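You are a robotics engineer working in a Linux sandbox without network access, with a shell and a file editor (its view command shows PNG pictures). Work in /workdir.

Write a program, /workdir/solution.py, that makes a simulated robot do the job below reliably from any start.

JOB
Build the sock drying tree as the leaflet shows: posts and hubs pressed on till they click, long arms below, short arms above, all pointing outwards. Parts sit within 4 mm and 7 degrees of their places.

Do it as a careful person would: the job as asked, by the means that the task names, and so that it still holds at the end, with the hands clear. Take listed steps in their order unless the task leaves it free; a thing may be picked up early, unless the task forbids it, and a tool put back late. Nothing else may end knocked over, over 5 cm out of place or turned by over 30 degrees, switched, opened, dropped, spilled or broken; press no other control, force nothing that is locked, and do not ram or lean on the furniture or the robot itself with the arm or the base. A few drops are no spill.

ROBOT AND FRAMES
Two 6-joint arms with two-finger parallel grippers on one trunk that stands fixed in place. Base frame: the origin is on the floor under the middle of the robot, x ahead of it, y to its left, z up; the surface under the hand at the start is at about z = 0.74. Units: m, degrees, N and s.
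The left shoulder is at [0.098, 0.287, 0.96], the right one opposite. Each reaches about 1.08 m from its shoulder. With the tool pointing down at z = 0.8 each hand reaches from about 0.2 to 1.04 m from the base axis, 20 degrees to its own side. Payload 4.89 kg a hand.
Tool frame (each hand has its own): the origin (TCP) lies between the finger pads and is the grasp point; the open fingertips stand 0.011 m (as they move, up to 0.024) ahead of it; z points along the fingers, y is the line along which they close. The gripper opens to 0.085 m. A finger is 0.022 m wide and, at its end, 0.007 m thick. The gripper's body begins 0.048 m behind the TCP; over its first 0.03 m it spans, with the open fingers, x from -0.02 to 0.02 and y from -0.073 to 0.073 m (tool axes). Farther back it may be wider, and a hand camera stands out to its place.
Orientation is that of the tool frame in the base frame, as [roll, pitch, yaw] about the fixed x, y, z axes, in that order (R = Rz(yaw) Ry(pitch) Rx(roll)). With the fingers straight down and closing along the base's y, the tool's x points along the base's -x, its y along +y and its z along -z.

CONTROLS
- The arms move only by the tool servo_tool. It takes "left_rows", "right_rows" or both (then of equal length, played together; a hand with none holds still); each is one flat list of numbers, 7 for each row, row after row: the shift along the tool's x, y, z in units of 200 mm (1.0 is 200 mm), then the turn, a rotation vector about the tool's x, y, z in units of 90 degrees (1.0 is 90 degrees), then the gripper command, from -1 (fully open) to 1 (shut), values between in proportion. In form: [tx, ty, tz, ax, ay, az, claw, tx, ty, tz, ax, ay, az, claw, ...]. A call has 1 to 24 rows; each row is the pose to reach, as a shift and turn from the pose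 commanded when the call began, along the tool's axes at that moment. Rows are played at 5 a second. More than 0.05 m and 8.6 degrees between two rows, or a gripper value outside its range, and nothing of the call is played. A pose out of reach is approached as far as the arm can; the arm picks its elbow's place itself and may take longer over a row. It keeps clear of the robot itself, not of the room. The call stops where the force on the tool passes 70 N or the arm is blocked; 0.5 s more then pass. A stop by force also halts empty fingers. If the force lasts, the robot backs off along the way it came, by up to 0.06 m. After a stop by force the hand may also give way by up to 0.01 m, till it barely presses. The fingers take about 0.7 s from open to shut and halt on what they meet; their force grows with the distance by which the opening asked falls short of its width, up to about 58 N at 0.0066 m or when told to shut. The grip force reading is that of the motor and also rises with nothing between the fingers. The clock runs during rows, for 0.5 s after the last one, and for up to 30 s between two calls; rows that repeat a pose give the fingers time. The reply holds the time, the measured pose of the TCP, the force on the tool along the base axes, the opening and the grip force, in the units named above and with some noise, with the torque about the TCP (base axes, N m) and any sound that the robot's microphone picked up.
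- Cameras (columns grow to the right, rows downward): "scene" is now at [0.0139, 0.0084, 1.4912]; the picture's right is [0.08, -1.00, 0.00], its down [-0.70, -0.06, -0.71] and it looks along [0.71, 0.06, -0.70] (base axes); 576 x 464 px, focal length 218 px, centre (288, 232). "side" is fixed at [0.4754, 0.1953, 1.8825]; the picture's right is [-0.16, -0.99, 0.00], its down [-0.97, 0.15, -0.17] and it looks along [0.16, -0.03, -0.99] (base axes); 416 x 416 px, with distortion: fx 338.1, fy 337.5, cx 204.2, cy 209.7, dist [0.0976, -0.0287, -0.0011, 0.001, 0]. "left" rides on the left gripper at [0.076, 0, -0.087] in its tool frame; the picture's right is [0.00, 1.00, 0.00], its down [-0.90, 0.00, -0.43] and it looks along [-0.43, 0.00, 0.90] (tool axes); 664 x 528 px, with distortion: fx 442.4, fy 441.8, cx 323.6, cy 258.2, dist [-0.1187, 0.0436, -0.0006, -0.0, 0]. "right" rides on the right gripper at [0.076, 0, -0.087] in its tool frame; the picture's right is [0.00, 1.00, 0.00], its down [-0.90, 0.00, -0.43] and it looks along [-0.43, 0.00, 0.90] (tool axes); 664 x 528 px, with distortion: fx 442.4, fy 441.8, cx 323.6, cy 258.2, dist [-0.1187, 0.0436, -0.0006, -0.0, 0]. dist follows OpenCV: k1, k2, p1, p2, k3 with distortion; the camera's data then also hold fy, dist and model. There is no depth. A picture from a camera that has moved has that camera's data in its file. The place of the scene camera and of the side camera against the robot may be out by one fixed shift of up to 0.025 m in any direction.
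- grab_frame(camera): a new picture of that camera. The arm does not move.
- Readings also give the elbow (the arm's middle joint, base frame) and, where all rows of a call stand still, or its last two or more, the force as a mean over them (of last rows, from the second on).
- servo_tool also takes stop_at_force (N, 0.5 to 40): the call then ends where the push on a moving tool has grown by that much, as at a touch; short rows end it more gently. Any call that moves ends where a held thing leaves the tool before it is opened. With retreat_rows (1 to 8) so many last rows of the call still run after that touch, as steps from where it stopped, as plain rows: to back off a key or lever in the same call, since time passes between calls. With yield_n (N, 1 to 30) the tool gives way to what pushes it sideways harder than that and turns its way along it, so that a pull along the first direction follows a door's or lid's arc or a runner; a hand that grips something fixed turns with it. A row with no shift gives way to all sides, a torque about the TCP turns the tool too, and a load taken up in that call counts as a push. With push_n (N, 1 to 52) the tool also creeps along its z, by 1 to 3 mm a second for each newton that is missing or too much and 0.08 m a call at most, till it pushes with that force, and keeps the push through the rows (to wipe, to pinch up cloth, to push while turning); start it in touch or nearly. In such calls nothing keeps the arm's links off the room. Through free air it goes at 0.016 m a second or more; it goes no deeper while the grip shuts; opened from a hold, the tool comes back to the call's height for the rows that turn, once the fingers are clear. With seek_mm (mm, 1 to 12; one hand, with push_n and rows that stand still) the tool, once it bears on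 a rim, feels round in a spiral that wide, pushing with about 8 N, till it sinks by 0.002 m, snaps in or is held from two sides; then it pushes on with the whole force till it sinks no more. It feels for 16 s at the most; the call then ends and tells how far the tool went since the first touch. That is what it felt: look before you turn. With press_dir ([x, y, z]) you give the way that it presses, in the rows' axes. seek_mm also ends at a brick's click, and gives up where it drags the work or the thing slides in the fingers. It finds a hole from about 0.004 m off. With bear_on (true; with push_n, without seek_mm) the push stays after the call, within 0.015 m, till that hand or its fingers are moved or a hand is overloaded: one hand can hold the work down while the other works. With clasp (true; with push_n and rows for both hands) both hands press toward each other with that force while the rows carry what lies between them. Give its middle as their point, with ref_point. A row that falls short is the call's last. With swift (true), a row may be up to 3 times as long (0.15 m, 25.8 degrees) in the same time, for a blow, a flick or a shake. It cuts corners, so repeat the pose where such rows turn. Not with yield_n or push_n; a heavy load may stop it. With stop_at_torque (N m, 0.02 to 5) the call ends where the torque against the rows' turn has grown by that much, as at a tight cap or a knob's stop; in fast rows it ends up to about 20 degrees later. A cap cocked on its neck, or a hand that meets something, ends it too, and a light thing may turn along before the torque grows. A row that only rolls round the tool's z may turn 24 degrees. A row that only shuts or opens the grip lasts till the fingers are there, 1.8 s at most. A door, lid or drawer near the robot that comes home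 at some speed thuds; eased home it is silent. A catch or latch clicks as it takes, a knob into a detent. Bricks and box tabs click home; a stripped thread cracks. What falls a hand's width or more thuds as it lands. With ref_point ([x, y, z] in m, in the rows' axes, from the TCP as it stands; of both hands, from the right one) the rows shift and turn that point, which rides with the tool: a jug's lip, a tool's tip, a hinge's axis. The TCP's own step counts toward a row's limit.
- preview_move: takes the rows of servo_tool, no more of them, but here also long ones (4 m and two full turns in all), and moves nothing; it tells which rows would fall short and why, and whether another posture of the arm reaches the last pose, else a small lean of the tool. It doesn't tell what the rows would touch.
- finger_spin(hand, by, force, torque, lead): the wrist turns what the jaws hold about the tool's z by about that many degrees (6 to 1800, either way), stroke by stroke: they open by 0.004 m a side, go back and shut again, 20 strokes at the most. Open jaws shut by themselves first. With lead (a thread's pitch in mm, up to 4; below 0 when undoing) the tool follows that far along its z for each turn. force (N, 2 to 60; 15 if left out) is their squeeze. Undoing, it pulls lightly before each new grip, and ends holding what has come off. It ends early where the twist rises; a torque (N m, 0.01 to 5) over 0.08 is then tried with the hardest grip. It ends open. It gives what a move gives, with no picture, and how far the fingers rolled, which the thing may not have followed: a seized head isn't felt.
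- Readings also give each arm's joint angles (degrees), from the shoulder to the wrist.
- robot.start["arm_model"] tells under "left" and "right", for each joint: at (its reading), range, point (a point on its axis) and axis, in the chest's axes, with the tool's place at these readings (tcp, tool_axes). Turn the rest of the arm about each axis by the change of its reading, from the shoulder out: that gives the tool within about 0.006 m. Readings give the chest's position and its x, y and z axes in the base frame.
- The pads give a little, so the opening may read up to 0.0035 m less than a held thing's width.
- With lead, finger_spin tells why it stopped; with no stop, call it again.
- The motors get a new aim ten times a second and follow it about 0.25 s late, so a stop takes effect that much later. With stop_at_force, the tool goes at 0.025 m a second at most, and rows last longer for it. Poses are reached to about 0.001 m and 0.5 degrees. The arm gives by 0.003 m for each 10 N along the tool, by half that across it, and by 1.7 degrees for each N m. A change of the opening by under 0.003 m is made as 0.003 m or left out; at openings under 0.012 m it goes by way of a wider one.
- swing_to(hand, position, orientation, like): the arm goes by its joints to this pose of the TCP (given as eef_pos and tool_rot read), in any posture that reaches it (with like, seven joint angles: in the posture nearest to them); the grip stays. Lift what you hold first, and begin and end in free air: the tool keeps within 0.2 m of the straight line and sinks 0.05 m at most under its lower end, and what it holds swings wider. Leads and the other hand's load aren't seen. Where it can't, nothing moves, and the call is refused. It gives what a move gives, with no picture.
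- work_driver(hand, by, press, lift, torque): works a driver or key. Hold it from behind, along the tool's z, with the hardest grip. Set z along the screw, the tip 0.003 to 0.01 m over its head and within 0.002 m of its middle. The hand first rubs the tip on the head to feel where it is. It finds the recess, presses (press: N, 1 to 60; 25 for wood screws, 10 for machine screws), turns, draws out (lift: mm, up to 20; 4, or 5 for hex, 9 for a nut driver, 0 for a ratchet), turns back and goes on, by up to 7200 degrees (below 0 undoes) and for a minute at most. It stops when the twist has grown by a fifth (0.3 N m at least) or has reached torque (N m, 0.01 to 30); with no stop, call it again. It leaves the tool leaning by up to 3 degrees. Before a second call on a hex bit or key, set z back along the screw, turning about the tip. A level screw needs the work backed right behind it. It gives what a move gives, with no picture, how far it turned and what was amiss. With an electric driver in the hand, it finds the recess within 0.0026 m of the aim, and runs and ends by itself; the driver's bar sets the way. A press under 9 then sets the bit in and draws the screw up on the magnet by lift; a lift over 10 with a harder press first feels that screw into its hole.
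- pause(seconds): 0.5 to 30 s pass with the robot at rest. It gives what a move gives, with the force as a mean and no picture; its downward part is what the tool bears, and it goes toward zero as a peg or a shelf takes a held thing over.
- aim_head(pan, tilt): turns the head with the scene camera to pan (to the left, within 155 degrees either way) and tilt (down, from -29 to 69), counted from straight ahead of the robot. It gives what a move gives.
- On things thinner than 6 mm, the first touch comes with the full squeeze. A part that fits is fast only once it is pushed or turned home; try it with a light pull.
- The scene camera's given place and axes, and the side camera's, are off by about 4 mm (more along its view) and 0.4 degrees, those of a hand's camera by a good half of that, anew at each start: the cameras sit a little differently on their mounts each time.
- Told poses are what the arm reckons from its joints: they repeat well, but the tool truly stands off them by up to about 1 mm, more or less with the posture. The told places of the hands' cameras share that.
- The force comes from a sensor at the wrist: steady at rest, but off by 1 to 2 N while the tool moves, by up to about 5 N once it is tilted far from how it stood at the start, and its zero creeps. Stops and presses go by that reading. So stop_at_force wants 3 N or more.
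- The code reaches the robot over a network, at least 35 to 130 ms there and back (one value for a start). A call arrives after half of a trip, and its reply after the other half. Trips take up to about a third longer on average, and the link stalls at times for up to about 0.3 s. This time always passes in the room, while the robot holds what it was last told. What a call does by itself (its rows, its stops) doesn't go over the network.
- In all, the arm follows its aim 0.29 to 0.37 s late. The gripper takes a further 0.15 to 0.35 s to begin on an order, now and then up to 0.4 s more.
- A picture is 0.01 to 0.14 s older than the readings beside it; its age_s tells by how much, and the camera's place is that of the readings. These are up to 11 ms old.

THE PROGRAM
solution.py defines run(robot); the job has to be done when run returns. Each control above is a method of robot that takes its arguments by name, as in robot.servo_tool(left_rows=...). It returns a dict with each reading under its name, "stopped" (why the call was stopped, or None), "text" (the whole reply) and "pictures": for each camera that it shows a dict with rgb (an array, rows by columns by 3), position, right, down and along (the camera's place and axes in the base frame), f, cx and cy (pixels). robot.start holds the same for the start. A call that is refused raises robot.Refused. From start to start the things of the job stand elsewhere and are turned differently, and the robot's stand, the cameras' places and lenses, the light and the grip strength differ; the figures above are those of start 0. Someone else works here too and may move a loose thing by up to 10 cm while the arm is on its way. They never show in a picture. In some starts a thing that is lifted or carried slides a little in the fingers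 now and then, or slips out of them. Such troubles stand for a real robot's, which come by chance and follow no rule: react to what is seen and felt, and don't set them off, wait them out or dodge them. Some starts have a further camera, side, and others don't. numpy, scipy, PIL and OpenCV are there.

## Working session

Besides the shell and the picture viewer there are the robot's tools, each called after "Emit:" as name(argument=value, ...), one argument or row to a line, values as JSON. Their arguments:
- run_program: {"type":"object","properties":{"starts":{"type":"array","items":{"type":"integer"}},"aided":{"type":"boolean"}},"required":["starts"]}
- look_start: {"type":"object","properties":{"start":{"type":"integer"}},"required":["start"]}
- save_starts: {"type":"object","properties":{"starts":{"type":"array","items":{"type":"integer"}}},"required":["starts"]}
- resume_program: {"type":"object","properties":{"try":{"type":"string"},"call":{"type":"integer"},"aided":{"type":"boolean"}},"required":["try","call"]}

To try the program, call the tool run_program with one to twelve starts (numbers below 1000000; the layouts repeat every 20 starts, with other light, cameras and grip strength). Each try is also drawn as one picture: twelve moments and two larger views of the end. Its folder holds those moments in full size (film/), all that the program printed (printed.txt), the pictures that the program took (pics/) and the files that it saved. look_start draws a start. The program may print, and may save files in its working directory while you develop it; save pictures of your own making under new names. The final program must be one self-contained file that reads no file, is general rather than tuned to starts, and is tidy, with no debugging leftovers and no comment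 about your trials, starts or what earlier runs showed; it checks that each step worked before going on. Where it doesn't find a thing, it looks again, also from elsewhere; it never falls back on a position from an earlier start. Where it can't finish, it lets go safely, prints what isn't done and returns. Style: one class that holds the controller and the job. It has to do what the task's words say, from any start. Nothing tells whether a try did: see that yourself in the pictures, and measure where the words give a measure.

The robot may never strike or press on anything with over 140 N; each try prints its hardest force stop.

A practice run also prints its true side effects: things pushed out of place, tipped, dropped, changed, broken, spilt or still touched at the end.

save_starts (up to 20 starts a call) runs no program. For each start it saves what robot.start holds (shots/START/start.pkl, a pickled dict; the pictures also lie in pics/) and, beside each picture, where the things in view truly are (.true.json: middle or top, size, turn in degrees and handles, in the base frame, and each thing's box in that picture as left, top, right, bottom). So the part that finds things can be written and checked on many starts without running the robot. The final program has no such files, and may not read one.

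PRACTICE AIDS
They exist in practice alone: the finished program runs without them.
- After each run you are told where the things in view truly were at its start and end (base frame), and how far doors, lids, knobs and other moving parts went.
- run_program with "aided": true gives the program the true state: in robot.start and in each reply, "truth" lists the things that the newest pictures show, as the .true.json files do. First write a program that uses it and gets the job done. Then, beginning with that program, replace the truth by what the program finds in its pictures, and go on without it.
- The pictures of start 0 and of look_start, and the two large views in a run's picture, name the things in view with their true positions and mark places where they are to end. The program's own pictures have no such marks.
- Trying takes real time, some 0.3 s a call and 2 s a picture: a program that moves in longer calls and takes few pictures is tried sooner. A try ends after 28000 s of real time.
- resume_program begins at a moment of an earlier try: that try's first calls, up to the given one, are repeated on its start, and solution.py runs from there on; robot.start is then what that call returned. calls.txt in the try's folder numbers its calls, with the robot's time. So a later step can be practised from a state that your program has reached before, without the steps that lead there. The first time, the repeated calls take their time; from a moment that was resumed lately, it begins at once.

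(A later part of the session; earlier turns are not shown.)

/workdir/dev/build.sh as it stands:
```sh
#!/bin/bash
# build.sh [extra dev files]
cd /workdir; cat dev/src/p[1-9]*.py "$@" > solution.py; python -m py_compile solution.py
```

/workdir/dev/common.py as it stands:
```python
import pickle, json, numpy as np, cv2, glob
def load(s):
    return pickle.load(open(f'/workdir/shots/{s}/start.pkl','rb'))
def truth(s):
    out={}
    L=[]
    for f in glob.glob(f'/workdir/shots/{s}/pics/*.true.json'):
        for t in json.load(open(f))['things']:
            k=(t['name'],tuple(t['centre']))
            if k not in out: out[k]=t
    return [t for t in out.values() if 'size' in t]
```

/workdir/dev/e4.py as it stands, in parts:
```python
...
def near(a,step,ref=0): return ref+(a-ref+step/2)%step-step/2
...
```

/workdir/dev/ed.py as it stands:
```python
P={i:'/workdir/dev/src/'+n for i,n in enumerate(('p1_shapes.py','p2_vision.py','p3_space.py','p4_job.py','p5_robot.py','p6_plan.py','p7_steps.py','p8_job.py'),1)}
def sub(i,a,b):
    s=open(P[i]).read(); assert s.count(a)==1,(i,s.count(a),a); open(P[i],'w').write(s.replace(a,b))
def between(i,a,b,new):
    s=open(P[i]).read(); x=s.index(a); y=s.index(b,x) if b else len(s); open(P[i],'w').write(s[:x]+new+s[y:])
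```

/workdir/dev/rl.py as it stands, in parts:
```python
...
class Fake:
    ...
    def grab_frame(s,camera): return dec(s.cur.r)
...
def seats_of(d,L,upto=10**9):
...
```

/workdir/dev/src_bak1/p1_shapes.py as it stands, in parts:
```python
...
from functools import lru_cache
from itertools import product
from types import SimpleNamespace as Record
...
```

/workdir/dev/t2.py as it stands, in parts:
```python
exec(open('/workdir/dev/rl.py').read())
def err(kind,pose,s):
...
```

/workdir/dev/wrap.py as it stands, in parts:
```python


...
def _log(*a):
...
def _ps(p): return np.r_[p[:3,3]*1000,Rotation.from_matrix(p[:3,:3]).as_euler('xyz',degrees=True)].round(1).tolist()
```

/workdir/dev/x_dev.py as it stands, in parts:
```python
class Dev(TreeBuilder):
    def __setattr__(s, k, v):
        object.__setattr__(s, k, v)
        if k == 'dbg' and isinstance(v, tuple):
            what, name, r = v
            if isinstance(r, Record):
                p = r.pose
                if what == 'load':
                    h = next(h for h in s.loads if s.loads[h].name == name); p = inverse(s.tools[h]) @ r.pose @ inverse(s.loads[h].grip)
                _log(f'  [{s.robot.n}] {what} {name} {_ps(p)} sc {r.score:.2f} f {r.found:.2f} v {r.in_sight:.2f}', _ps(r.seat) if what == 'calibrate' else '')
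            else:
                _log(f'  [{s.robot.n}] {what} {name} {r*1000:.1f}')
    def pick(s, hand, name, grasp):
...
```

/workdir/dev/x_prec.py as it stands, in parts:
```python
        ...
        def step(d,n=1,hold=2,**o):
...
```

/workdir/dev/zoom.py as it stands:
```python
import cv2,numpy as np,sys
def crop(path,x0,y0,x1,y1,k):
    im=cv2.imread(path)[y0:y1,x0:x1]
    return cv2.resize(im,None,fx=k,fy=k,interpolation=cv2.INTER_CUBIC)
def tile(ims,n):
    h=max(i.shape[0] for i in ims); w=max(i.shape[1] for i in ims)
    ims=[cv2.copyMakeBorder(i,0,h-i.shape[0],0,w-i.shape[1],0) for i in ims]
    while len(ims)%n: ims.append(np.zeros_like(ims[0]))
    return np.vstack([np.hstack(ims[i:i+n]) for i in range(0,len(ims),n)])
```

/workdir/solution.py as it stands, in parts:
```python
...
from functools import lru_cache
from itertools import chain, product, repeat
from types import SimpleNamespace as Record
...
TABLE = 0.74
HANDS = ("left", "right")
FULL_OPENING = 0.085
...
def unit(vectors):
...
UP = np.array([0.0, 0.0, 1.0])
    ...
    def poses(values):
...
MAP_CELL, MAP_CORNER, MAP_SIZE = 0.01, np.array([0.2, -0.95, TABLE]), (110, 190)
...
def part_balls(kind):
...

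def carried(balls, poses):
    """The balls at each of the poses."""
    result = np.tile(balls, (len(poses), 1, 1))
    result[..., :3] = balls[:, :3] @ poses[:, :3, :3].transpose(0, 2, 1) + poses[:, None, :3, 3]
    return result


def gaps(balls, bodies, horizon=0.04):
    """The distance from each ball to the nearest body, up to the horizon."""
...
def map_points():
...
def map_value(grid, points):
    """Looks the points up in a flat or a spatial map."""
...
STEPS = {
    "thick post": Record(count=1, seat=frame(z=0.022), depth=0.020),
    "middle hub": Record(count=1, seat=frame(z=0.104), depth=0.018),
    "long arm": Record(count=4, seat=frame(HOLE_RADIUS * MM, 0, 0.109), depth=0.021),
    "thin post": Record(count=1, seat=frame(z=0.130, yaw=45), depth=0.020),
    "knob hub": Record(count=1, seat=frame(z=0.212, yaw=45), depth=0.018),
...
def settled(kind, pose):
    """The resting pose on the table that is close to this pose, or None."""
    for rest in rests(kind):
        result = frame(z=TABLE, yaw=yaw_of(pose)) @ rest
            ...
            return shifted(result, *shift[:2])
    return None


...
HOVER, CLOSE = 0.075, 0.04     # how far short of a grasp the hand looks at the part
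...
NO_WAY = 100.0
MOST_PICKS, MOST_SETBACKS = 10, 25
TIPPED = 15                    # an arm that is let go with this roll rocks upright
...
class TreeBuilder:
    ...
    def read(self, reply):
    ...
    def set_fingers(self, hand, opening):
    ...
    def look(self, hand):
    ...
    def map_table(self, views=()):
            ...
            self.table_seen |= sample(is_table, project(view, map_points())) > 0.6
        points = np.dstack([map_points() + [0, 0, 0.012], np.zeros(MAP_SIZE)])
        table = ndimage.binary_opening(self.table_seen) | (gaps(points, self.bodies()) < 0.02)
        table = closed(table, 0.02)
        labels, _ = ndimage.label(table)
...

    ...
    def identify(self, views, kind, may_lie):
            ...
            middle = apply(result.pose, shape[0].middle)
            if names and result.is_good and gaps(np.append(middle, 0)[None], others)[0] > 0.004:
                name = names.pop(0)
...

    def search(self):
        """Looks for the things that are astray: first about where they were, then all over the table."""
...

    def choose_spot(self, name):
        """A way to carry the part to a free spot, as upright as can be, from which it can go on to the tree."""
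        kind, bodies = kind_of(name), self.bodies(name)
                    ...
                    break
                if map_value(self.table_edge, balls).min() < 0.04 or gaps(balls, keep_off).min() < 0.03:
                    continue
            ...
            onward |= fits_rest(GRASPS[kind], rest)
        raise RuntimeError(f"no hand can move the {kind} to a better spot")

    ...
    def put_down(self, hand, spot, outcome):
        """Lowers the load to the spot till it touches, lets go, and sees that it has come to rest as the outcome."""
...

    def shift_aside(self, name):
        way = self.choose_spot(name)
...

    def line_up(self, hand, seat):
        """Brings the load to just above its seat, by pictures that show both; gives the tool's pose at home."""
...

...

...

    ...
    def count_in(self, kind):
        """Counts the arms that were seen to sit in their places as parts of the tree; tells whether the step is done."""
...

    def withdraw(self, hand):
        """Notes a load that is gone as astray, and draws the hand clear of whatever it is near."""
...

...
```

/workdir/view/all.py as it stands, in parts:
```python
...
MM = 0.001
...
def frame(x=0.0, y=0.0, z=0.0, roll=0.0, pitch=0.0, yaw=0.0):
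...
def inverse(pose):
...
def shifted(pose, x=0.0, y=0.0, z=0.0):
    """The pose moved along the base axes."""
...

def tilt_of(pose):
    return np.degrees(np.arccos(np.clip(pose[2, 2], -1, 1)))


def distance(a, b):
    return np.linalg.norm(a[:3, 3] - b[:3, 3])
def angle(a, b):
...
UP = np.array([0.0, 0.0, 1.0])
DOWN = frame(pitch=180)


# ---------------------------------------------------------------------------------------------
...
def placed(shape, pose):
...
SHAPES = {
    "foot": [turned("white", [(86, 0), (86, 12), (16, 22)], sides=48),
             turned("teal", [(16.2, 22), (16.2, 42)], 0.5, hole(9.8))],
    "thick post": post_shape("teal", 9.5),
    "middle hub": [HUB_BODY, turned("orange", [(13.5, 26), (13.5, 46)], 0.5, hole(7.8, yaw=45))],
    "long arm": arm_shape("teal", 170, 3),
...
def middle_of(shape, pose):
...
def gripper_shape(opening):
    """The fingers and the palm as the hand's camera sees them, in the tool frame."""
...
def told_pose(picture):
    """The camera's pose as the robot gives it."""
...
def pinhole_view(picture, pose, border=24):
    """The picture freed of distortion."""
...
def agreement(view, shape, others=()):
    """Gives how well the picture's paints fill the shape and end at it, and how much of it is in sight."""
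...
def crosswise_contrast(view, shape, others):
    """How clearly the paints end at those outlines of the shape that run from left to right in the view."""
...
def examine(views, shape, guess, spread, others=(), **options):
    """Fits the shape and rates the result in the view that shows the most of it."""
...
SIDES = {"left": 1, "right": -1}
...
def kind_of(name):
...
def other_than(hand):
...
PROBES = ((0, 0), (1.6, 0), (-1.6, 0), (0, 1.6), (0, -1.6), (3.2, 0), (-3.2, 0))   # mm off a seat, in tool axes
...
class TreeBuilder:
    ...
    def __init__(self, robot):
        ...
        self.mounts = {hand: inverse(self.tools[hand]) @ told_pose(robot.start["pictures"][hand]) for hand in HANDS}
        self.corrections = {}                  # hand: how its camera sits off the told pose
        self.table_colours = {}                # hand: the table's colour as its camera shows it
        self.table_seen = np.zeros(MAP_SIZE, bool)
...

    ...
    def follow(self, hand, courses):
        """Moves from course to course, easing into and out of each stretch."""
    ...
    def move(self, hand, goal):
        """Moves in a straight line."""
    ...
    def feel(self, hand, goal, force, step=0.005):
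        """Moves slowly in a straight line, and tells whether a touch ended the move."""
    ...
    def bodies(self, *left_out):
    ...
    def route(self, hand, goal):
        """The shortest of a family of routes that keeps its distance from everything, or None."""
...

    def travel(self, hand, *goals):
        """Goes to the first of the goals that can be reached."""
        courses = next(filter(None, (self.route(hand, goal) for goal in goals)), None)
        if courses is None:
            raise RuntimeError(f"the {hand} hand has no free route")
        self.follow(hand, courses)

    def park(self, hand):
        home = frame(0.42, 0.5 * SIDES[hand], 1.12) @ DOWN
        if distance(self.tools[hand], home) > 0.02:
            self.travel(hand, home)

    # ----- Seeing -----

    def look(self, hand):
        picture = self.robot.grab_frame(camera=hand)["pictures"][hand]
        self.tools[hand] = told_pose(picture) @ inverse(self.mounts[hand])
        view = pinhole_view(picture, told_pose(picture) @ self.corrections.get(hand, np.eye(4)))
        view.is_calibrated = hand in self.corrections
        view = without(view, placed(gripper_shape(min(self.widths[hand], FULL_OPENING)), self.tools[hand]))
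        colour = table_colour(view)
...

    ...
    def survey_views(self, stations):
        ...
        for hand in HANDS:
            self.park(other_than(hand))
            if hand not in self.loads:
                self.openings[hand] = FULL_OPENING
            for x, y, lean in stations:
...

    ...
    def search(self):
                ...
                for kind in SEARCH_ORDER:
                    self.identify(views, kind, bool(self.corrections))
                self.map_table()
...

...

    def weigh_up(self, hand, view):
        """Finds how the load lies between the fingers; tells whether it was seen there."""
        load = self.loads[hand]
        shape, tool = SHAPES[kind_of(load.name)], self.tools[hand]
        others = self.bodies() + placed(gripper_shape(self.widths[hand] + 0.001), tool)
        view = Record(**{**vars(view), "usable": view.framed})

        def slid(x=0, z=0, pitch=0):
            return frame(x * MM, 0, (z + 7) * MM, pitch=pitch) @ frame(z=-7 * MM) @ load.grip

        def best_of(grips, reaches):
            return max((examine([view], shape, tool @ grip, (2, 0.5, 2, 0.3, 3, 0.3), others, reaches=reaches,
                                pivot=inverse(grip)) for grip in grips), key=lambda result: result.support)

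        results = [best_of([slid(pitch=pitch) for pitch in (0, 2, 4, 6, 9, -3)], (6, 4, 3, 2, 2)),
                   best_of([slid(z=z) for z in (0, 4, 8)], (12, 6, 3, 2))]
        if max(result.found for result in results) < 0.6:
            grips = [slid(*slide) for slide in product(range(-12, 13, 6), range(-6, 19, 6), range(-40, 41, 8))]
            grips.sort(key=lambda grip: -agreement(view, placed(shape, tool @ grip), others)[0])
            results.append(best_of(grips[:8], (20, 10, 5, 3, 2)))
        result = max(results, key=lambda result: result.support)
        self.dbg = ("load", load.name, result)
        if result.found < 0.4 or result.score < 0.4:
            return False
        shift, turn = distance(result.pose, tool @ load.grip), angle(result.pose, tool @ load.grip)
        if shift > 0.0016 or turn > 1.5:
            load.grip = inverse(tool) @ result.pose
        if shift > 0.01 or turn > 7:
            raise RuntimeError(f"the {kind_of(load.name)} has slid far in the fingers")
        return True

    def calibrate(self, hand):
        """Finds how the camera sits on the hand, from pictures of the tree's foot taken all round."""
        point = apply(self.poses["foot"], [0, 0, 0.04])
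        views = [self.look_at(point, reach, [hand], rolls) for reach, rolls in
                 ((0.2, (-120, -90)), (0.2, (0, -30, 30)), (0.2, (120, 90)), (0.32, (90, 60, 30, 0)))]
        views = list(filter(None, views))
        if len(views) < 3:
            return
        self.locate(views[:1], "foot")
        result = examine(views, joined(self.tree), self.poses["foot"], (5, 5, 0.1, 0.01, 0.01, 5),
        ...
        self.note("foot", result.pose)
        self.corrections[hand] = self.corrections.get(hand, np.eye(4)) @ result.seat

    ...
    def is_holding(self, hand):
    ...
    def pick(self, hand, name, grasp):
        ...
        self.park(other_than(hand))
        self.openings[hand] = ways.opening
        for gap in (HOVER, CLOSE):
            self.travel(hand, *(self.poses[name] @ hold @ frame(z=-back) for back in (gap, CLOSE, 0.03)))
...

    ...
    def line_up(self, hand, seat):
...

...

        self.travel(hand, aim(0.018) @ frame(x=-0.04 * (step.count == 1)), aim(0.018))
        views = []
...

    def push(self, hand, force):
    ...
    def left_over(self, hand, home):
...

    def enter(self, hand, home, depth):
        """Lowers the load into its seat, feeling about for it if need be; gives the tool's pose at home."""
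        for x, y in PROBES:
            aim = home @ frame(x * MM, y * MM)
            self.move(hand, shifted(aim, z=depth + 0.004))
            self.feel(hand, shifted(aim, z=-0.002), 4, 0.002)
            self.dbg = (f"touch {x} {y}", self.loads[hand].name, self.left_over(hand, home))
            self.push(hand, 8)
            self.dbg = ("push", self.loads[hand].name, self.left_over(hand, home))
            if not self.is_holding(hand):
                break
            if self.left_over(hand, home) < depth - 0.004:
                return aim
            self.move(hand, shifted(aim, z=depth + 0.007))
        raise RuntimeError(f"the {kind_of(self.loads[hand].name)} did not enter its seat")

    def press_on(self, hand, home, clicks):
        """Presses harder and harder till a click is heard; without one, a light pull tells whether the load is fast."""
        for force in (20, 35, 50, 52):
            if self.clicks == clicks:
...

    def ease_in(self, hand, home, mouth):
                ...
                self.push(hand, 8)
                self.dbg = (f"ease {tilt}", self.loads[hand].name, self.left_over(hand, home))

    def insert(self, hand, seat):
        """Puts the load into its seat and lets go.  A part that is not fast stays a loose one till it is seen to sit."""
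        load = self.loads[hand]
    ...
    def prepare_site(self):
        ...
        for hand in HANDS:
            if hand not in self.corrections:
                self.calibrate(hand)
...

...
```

```bash
cd /workdir/dev; cp -r src src_bak2; cat > e1.py <<'EOF'
from ed import *
# 1 camera pose from readings
sub(5,'''        self.corrections = {}                  # hand: how its camera sits off the told pose
''','''        self.calibrated = set()                # the hands whose camera's mount has been measured
''')
sub(5,'''        picture = self.robot.grab_frame(camera=hand)["pictures"][hand]
        self.tools[hand] = told_pose(picture) @ inverse(self.mounts[hand])
        view = pinhole_view(picture, told_pose(picture) @ self.corrections.get(hand, np.eye(4)))
        view.is_calibrated = hand in self.corrections
''','''        picture = self.robot.grab_frame(camera=hand)["pictures"][hand]
        view = pinhole_view(picture, self.tools[hand] @ self.mounts[hand])
        view.is_calibrated = hand in self.calibrated
''')
sub(5,'bool(self.corrections)','bool(self.calibrated)')
sub(5,'''        self.corrections[hand] = self.corrections.get(hand, np.eye(4)) @ result.seat''','''        self.mounts[hand] = self.mounts[hand] @ result.seat
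        self.calibrated.add(hand)''')
sub(7,'if hand not in self.corrections:','if hand not in self.calibrated:')
# 2 weigh_up
between(5,'    def weigh_up(','    def calibrate(','''    def weigh_up(self, hand, view):
        """Finds how the load lies between the fingers; tells whether it was seen there.

        Its weight makes a load swing about the pads if its middle lies beside them, and sink otherwise.
        """
        load = self.loads[hand]
        shape, tool = SHAPES[kind_of(load.name)], self.tools[hand]
        others = self.bodies() + placed(gripper_shape(self.widths[hand] + 0.001), tool)
        view = Record(**{**vars(view), "usable": view.framed})
        lever = middle_of(shape, load.grip)[0]
        swings = abs(lever) > 0.02

        def slid(grip, x=0, z=0, swing=0):
            return PADS @ frame(x * MM, 0, z * MM, pitch=-np.sign(lever) * swing) @ inverse(PADS) @ grip

        def fitted(grip, spread, reaches, flanks=1.0):
            result = examine([view], shape, tool @ grip, spread, others, reaches=reaches,
                             pivot=inverse(grip) @ PADS, flanks=flanks)
            result.grip = inverse(tool) @ result.pose
            return result

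        centred = fitted(load.grip, (0.1, 1, 0.1, 0.3, 0.1, 0.3), (6, 3, 2)).grip
        amounts = np.arange(-2, 12, 0.5)
        grips = [slid(centred, swing=amount) if swings else slid(centred, z=amount) for amount in amounts]
        contrasts = np.array([crosswise_contrast(view, placed(shape, tool @ grip), others) for grip in grips])
        spread = (0.3, 0.5, 0.3, 0.3, 0.5, 0.3) if swings else (0.3, 0.5, 1, 0.3, 0.3, 0.3)
        result = fitted(grips[np.argmax(contrasts - 0.07 * np.abs(amounts))], spread, (3, 2, 2), 0.1)
        if result.found < 0.6:
            grips = [slid(load.grip, *slide) for slide in
                     product(range(-12, 13, 6), range(-6, 19, 6), range(-40, 137 if swings else 41, 8))]
            grips.sort(key=lambda grip: -agreement(view, placed(shape, tool @ grip), others)[0])
            result.merit += 0.15
            result = max([result] + [fitted(grip, (2, 0.5, 2, 0.3, 3, 0.3), (20, 10, 5, 3, 2)) for grip in grips[:8]],
                         key=lambda result: result.merit)
        self.dbg = ("load", load.name, result)
        if result.found < 0.4 or result.score < 0.4:
            return False
        has_slid_far = distance(result.grip, load.grip) > 0.01 or angle(result.grip, load.grip) > 7
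        load.grip = result.grip
        if has_slid_far:
            raise RuntimeError(f"the {kind_of(load.name)} has slid far in the fingers")
        return True

''')
sub(1,'''DOWN = frame(pitch=180)
''','''DOWN = frame(pitch=180)
PADS = frame(z=0.007)          # the middle of the fingers' hold on a part, in the tool frame
''')
sub(1,'''def tilt_of(pose):
    return np.degrees(np.arccos(np.clip(pose[2, 2], -1, 1)))


''','')
# 3 enter
between(7,'    def enter(','    def press_on(','''    def enter(self, hand, home, depth):
        """Lowers the load into its seat, feeling about for it if need be; gives the tool's pose at home."""
        rim = depth - 0.0035
        for x, y in PROBES:
            aim = home @ frame(x * MM, y * MM)
            self.move(hand, shifted(aim, z=max(depth, rim) + 0.004))
            self.feel(hand, shifted(aim, z=-0.002), 4, 0.002)
            self.dbg = (f"touch {x} {y}", self.loads[hand].name, self.left_over(hand, home))
            rim = max(rim, self.left_over(hand, home))
            self.push(hand, 8)
            self.dbg = ("push", self.loads[hand].name, self.left_over(hand, home))
            if not self.is_holding(hand):
                break
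            if self.left_over(hand, home) < rim - 0.005:
                return aim
            self.move(hand, shifted(aim, z=max(depth, rim) + 0.007))
        raise RuntimeError(f"the {kind_of(self.loads[hand].name)} did not enter its seat")

''')
sub(7,'''                self.dbg = (f"ease {tilt}", self.loads[hand].name, self.left_over(hand, home))
''','''                self.dbg = (f"ease {tilt}", self.loads[hand].name, self.left_over(hand, home))
        if self.left_over(hand, home) > 0.009:
            raise RuntimeError(f"the {kind_of(self.loads[hand].name)} jams in its seat")
''')
# 4
sub(7,'aim(0.018) @ frame(x=-0.04 * (step.count == 1))','aim(0.018) @ frame(x=-0.04)')
# 6
between(5,'    def travel(','    # ----- Seeing','''    def travel(self, hand, *goals):
        """Goes to the first of the goals that can be reached, with the other hand out of the way."""
        courses = next(filter(None, (self.route(hand, goal) for goal in goals)), None)
        if courses is None:
            raise RuntimeError(f"the {hand} hand has no free route")
        self.park(other_than(hand))
        self.follow(hand, courses)

    def park(self, hand):
        home = frame(0.42, 0.5 * SIDES[hand], 1.12) @ DOWN
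        if distance(self.tools[hand], home) > 0.02:
            courses = self.route(hand, home)
            if courses is None:
                raise RuntimeError(f"the {hand} hand cannot get out of the way")
            self.follow(hand, courses)

''')
sub(7,'''        self.park(other_than(hand))
        self.openings[hand] = ways.opening
''','''        self.openings[hand] = ways.opening
''')
EOF
python e1.py; grep -n "tilt_of\|corrections" *.py src/*.py | head -20; cat rl.py
```

```text
e1.py:3:sub(5,'''        self.corrections = {}                  # hand: how its camera sits off the told pose
e1.py:8:        view = pinhole_view(picture, told_pose(picture) @ self.corrections.get(hand, np.eye(4)))
e1.py:9:        view.is_calibrated = hand in self.corrections
e1.py:14:sub(5,'bool(self.corrections)','bool(self.calibrated)')
e1.py:15:sub(5,'''        self.corrections[hand] = self.corrections.get(hand, np.eye(4)) @ result.seat''','''        self.mounts[hand] = self.mounts[hand] @ result.seat
e1.py:17:sub(7,'if hand not in self.corrections:','if hand not in self.calibrated:')
e1.py:67:sub(1,'''def tilt_of(pose):
t11.py:4:    L=readlog(d); b=builder(L); b.corrections=seats_of(d,L)
t12.py:2:d='013_start1'; L=readlog(d); b=builder(L); b.corrections=seats_of(d,L)
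t13.py:4:    L=readlog(d); b=builder(L); b.corrections=seats_of(d,L); last=None
t14.py:5:    L=readlog(d); b=builder(L); b.corrections=seats_of(d,L)
t15.py:4:    L=readlog(d); b=builder(L); b.corrections=seats_of(d,L)
t16.py:4:    d,n=a.split(':'); L=readlog(d); b=builder(L); b.corrections=seats_of(d,L)
t17.py:4:    d,n=a.split(':'); n=int(n); L=readlog(d); b=builder(L); b.corrections=seats_of(d,L)
t18.py:5:    L=readlog(d); b=builder(L); b.corrections=seats_of(d,L)
t23.py:4:    d,n,x,z,p=a.split(':'); n=int(n); L=readlog(d); b=builder(L); b.corrections=seats_of(d,L,n)
t24.py:21:        b.corrections=seats_of(d,L,n); v=view_at(b,n); tool=b.tools[h]
t25.py:4:    d,n=a.split(':'); d='014_start'+d if len(d)<3 else d; n=int(n); L=readlog(d); b=builder(L); b.corrections=seats_of(d,L,n)
t26.py:4:    d,n=a.split(':'); d='014_start'+d if len(d)<3 else d; n=int(n); L=readlog(d); b=builder(L); b.corrections=seats_of(d,L,n)
t28.py:4:    d,n=a.split(':'); d='014_start'+d if len(d)<3 else d; n=int(n); L=readlog(d); b=builder(L); b.corrections=seats_of(d,L,n)
# replay helpers
import sys,pickle,time,glob,json; sys.path.insert(0,'/workdir/dev')
import os; os.environ['OMP_NUM_THREADS']=os.environ['OPENBLAS_NUM_THREADS']='1'
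_src=''.join(open(f).read() for f in sorted(glob.glob('/workdir/dev/src/p[1-9]*.py'))); open('/workdir/view/all.py','w').write(_src); exec(compile(_src,'/workdir/view/all.py','exec'))
from zoom import tile
from common import load,truth
np.set_printoptions(precision=4,suppress=True,linewidth=200)
def readlog(d):
    out=[]
    with open(glob.glob(f'/workdir/runs/{d}*')[0]+'/log.pkl','rb') as f:
        while True:
            try: n,name,kw,r=pickle.load(f)
            except EOFError: break
            out.append(Record(n=n,name=name,kw=kw,r=r))
    return out
def dec(r):
    r=dict(r)
    if r.get('pictures'): r['pictures']={k:{**p,'rgb':cv2.imdecode(p['rgb'],1)} for k,p in r['pictures'].items()}
    return r
class Fake:
    def __init__(s,log): s.log=log; s.start=dec(log[0].r)
    def grab_frame(s,camera): return dec(s.cur.r)
def builder(log): return TreeBuilder(Fake(log))
def view_at(b,n):
    log=b.robot.log
    for e in log[:n]:
        if 'left_eef_pos' in e.r: b.read(e.r)
    b.robot.cur=log[n]; return b.look(log[n].kw['camera'])
def frames(log): return [e.n for e in log if e.name=='grab_frame']
def bgr(v): return np.clip(v.rgb[:,:,::-1]*(0.6+0.4*v.usable[...,None])*1.15,0,255).astype(np.uint8)
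def over(v,shape,others=(),k=3,crop=True):
    e=visible_edges(v,shape,list(others)); im=cv2.resize(bgr(v),None,fx=k,fy=k,interpolation=cv2.INTER_CUBIC)
    if not len(e.place): return im
    m=match_edges(v,e,2); uv=project(v,e.place)
    for u,o,w in zip(uv,m.offset,m.weight): cv2.circle(im,tuple(np.round((u+.5)*k-.5).astype(int)),1,(0,255,0) if abs(o)<1 and w>.2 else (255,0,255),-1)
    lo=np.clip((uv.min(0)-12)*k,0,None).astype(int); hi=((uv.max(0)+12)*k).astype(int)
    return im[lo[1]:hi[1],lo[0]:hi[0]] if crop else im
def fitto(im,w,h):
    k=min(w/im.shape[1],h/im.shape[0]); return cv2.resize(im,None,fx=k,fy=k,interpolation=cv2.INTER_AREA)
def ps(p): return np.r_[p[:3,3]*1000,Rotation.from_matrix(p[:3,:3]).as_euler('xyz',degrees=True)].round(2)
def pm(v):
    col=dict(teal=(255,255,0),orange=(0,128,255),wood=(0,0,160),white=(255,255,255),black=(255,0,255),table=(0,80,0))
    return (sum(v.paints[k][...,None]*np.array(c) for k,c in col.items())*(0.4+0.6*v.usable[...,None])).clip(0,255).astype(np.uint8)
NAME={'round foot':'foot','post holder':'holder'}
def true_pose(t):
    k=NAME.get(t['name'],t['name']); c=t['centre']; yaw=t.get('yaw',0)
    if k in('knob hub','thin post'): yaw+=45
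    p=frame(c[0],c[1],c[2]-t['size'][2]/2,yaw=yaw)
    if k=='long arm': p=p@frame(-0.08275)
    if k=='short arm': p=p@frame(-0.05775)
    return k,p
import re
def devlines(d): return open(glob.glob(f'/workdir/runs/{d}*')[0]+'/dev.txt').read().split('\n')
def seats_of(d,L,upto=10**9):
    out={}
    for l in devlines(d):
        m=re.match(r'\s*\[(\d+)\] calibrate .*\[([^\[]*)\]\s*$',l)
        if m:
            v=eval(m[2]); h=L[int(m[1])].kw['camera']
            if int(m[1])<=upto: out[h]=out.get(h,np.eye(4))@frame(*np.array(v[:3])*MM,*v[3:])
    return out
def events(d,what):
    out=[]
    for l in devlines(d):
        m=re.match(r'\s*\[(\d+)\] '+what+r' ([a-z ]+\d?) \[([^\]]*)\] sc (\S+) f (\S+)',l)
        if m: v=eval(m[3]); out.append(Record(n=int(m[1]),name=m[2].strip(),pose=frame(*np.array(v[:3])*MM,*v[3:]),v=v,sc=float(m[4]),f=float(m[5])))
    return out
```

```bash
cd /workdir; grep -h "touch\|push\|press" runs/014_*/dev.txt | grep -v arm | sed 's/\[[0-9]*\]//' | awk '{printf "%s;", $0} /press 20/{printf "\n"}' | cut -c1-200 | head -40
```

```text
   touch 0 0 thick post -0.9;   push thick post -1.2;   press 20 thick post -2.5;
   touch 0 0 middle hub 1.5;   push middle hub 1.4;   press 20 middle hub 1.4;
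   press 35 middle hub 0.1;   touch 0 0 thick post 1.0;   push thick post 0.8;   press 20 thick post -0.1;
   touch 0 0 middle hub 1.6;   push middle hub 1.4;   press 20 middle hub 1.3;
   press 35 middle hub 0.3;   touch 0 0 thick post 1.0;   push thick post 0.8;   press 20 thick post -0.4;
   touch 0 0 middle hub 1.4;   push middle hub 1.3;   press 20 middle hub 1.2;
   press 35 middle hub 0.3;   touch 0 0 thick post -0.2;   push thick post -0.4;   press 20 thick post -1.6;
   touch 0 0 middle hub 1.3;   push middle hub 1.2;   press 20 middle hub 1.1;
   press 35 middle hub 0.1;   touch 0 0 thick post -0.8;   push thick post -1.1;   press 20 thick post -2.3;
   touch 0 0 middle hub 1.2;   push middle hub 1.0;   press 20 middle hub 0.9;
   press 35 middle hub -0.0;   touch 0 0 thin post 16.0;   push thin post -1.0;   press 20 thin post -1.8;
   touch 0 0 knob hub 2.0;   push knob hub 1.9;   press 20 knob hub 1.8;
   press 35 knob hub 1.1;   press 50 knob hub -2.2;   touch 0 0 thick post -0.6;   push thick post -0.8;   press 20 thick post -2.0;
   touch 0 0 middle hub 1.4;   push middle hub 1.2;   press 20 middle hub 1.0;
   press 35 middle hub 0.1;   touch 0 0 thin post 1.4;   push thin post 1.3;   press 20 thin post 1.1;
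   press 35 thin post -0.0;   touch 0 0 knob hub 1.6;   push knob hub 1.5;   press 20 knob hub 1.3;
   press 35 knob hub 0.5;   touch 0 0 thick post -0.3;   push thick post -0.4;   press 20 thick post -1.5;
   touch 0 0 middle hub 1.4;   push middle hub 1.3;   press 20 middle hub 1.2;
   press 35 middle hub -0.1;   touch 0 0 thick post -0.6;   push thick post -0.9;   press 20 thick post -2.2;
   touch 0 0 middle hub 1.5;   push middle hub 1.4;   press 20 middle hub 0.3;
```

```bash
cd /workdir/dev; cat > e2.py <<'EOF'
from ed import *
sub(6,'''        raise RuntimeError(f"no hand can move the {kind} to a better spot")''','''        return None''')
sub(6,'''"""A way to carry the part to a free spot, as upright as can be, from which it can go on to the tree."""''',
 '''"""A way to carry the part to a free spot, as upright as can be, from which it can go on, or None."""''')
between(7,'    def shift_aside(','    def line_up(','''    def lose(self, hand):
        """Notes the hand's load as astray, somewhere below the hand."""
        name = self.loads.pop(hand).name
        self.poses[name] = frame(*self.tools[hand][:2, 3], TABLE)
        self.astray.append(name)

    def lay_down(self, hand):
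        """Lowers the load, however it hangs, where the table is the most free, and lets go at the touch."""
        tool, points = self.aims[hand], map_points()[::3, ::3].reshape(-1, 3)
        free = np.minimum(map_value(self.table_edge, points), gaps(as_balls(points + 0.012 * UP), self.bodies(), 0.15))
        shifts = (points - tool[:3, 3])[np.argsort(0.1 * np.linalg.norm(points - tool[:3, 3], axis=1) - free)]
        self.travel(hand, *(shifted(tool, x, y, z + 0.24) for x, y, z in shifts[:150]))
        self.feel(hand, shifted(self.aims[hand], z=-0.23), 4, 0.01)
        self.lose(hand)
        self.set_fingers(hand, min(self.widths[hand] + 0.022, FULL_OPENING))
        self.move(hand, self.aims[hand] @ frame(z=-CLOSE))

    def shift_aside(self, name):
        """Carries the part to a better spot, or else a loose part that is near enough to be in the way."""
        balls = carried(part_balls(kind_of(name)), self.poses[name][None])
        gap_to = {other: gaps(balls, placed(SHAPES[kind_of(other)], pose), 0.06).min() for other, pose in self.poses.items()
                  if other != name and other not in self.tree and other not in self.rack}
        for part in [name] + sorted((other for other in gap_to if gap_to[other] < 0.06), key=gap_to.get):
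            way = self.choose_spot(part, self.poses[name][:3, 3] if part != name else None)
            if way:
                _log("spot", part, way.hand, way.grasp, _ps(way.spot), round(way.cost, 2))
                self.pick(way.hand, part, way.grasp)
                return self.put_down(way.hand, way.spot, way.outcome)
        raise RuntimeError(f"no hand can move the {kind_of(name)} to a better spot")

''')
sub(7,'''            way = self.choose_spot(part, self.poses[name][:3, 3] if part != name else None)
''','''            way = self.choose_spot(part, 0.03 if part == name else 0.06)
''')
sub(6,'def choose_spot(self, name):','def choose_spot(self, name, margin=0.03):')
sub(6,'gaps(balls, keep_off).min() < 0.03:','gaps(balls, keep_off, margin).min() < margin:')
sub(3,'''def carried(balls, poses):''','''def as_balls(points):
    """The points as balls of no size."""
    return np.concatenate([points, np.zeros_like(points[..., :1])], axis=-1)


def carried(balls, poses):''')
sub(5,'''        points = np.dstack([map_points() + [0, 0, 0.012], np.zeros(MAP_SIZE)])
        table = ndimage.binary_opening(self.table_seen) | (gaps(points, self.bodies()) < 0.02)
''','''        is_covered = gaps(as_balls(map_points() + 0.012 * UP), self.bodies()) < 0.02
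        table = ndimage.binary_opening(self.table_seen) | is_covered
''')
sub(5,'gaps(np.append(middle, 0)[None], others)[0]','gaps(as_balls(middle[None]), others)[0]')
between(7,'    def withdraw(',None,'''    def lift_clear(self, hand):
        """Feels its way up with a load that may have swung, and away from the tree if it catches there."""
        load = self.loads[hand]
        outwards = 0.05 * unit((self.tools[hand] - self.site)[:3, 3] * [1, 1, 0])
        if self.tools[hand][2, 3] < TABLE + 0.33 and self.feel(hand, shifted(self.aims[hand], z=CLOSE), 4, 0.002):
            self.feel(hand, shifted(self.aims[hand], *outwards), 4, 0.002)
            self.feel(hand, shifted(self.aims[hand], z=CLOSE), 4, 0.002)
        if not self.weigh_up(hand, self.look(hand)):
            x, _, z = middle_of(SHAPES[kind_of(load.name)], inverse(PADS) @ load.grip)
            load.grip = PADS @ frame(pitch=-np.degrees(np.arctan2(x, z)) * (abs(x) > 0.02)) @ inverse(PADS) @ load.grip

    def withdraw(self, hand):
        """Notes a load that is gone as astray, and draws the hand clear of whatever it is near."""
        if hand in self.loads:
            self.set_fingers(hand, 0)
            if self.widths[hand] > 0.003:
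                return self.lift_clear(hand)
            self.lose(hand)
        if self.openings[hand] == 0:
            self.set_fingers(hand, min(self.widths[hand] + 0.022, FULL_OPENING))
        room = self.room(hand, self.tools[hand][None], self.widths[hand], self.bodies())[0]
        if room[1] < 0.015 or room[2] < 0.04:
            self.feel(hand, self.aims[hand] @ frame(z=-CLOSE), 7)

    def regain(self, is_urgent):
        """Gets back to a state with the hands empty and every thing's place known."""
        for hand in HANDS:
            self.withdraw(hand)
        self.search()
        for hand, load in list(self.loads.items()):
            way = None if is_urgent else self.choose_spot(load.name)
            if way:
                self.put_down(hand, way.spot, way.outcome)
            else:
                self.lay_down(hand)
                self.search()

    def attempt(self, step, *arguments):
        """Does the step and tells whether it worked.  After a setback things are set in order again."""
        for failures in range(MOST_IN_A_ROW + 1):
            try:
                if failures:
                    self.regain(failures > 3)
                else:
                    step(*arguments)
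                return not failures
            except (RuntimeError, self.robot.Refused) as trouble:
                _log("TROUBLE", self.robot.n, trouble)
                self.setbacks += 1
                if failures == MOST_IN_A_ROW or self.setbacks > MOST_SETBACKS:
                    raise

    def build(self):
        self.attempt(self.search)
        while not self.attempt(self.prepare_site):
            pass
        for kind in STEPS:
            while not self.count_in(kind):
                self.attempt(self.add_part, kind)
        for hand in HANDS:
            self.park(hand)
''')
sub(4,'MOST_PICKS, MOST_SETBACKS = 10, 25','MOST_PICKS, MOST_SETBACKS, MOST_IN_A_ROW = 12, 40, 5')
sub(1,'from itertools import chain, product, repeat','from itertools import product')
EOF
python e2.py; grep -n "chain\|repeat(" src/*.py
python - <<'EOF'
import re
s=open('/workdir/dev/rl.py').read()
s+='''
def set_mounts(b,d,L,upto=10**9):
    if not hasattr(b,'m0'): b.m0=dict(b.mounts)
    c=seats_of(d,L,upto); b.calibrated=set(c); b.mounts={h:b.m0[h]@c.get(h,np.eye(4)) for h in HANDS}
'''
open('/workdir/dev/rl.py','w').write(s)
import glob
for f in glob.glob('/workdir/dev/t*.py'):
    t=open(f).read(); u=re.sub(r'b\.corrections=seats_of\(',r'set_mounts(b,',t)
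    if u!=t: open(f,'w').write(u)
EOF
cat > wrap_patch.py <<'EOF'
s=open('/workdir/dev/x_dev.py').read()
s=s.replace("p = inverse(s.tools[h]) @ r.pose @ inverse(s.loads[h].grip)","p = inverse(PADS) @ inverse(s.tools[h]) @ r.pose @ inverse(s.loads[h].grip) @ PADS")
open('/workdir/dev/x_dev.py','w').write(s)
EOF
python wrap_patch.py; cd ..; dev/build.sh dev/wrap.py dev/x_dev.py; python -m pyflakes solution.py 2>/dev/null | head; df -h /workdir | tail -1; du -sh runs
```

```text
src/p5_robot.py:45:        units, claw = np.repeat([0.2, np.pi / 2], 3), 1 - 2 * self.openings[hand] / FULL_OPENING
src/p5_robot.py:70:                tools = tools[-1:].repeat(2, axis=0)
/dev/vda        252G  5.3G   76G   7% /
3.8G	runs
```

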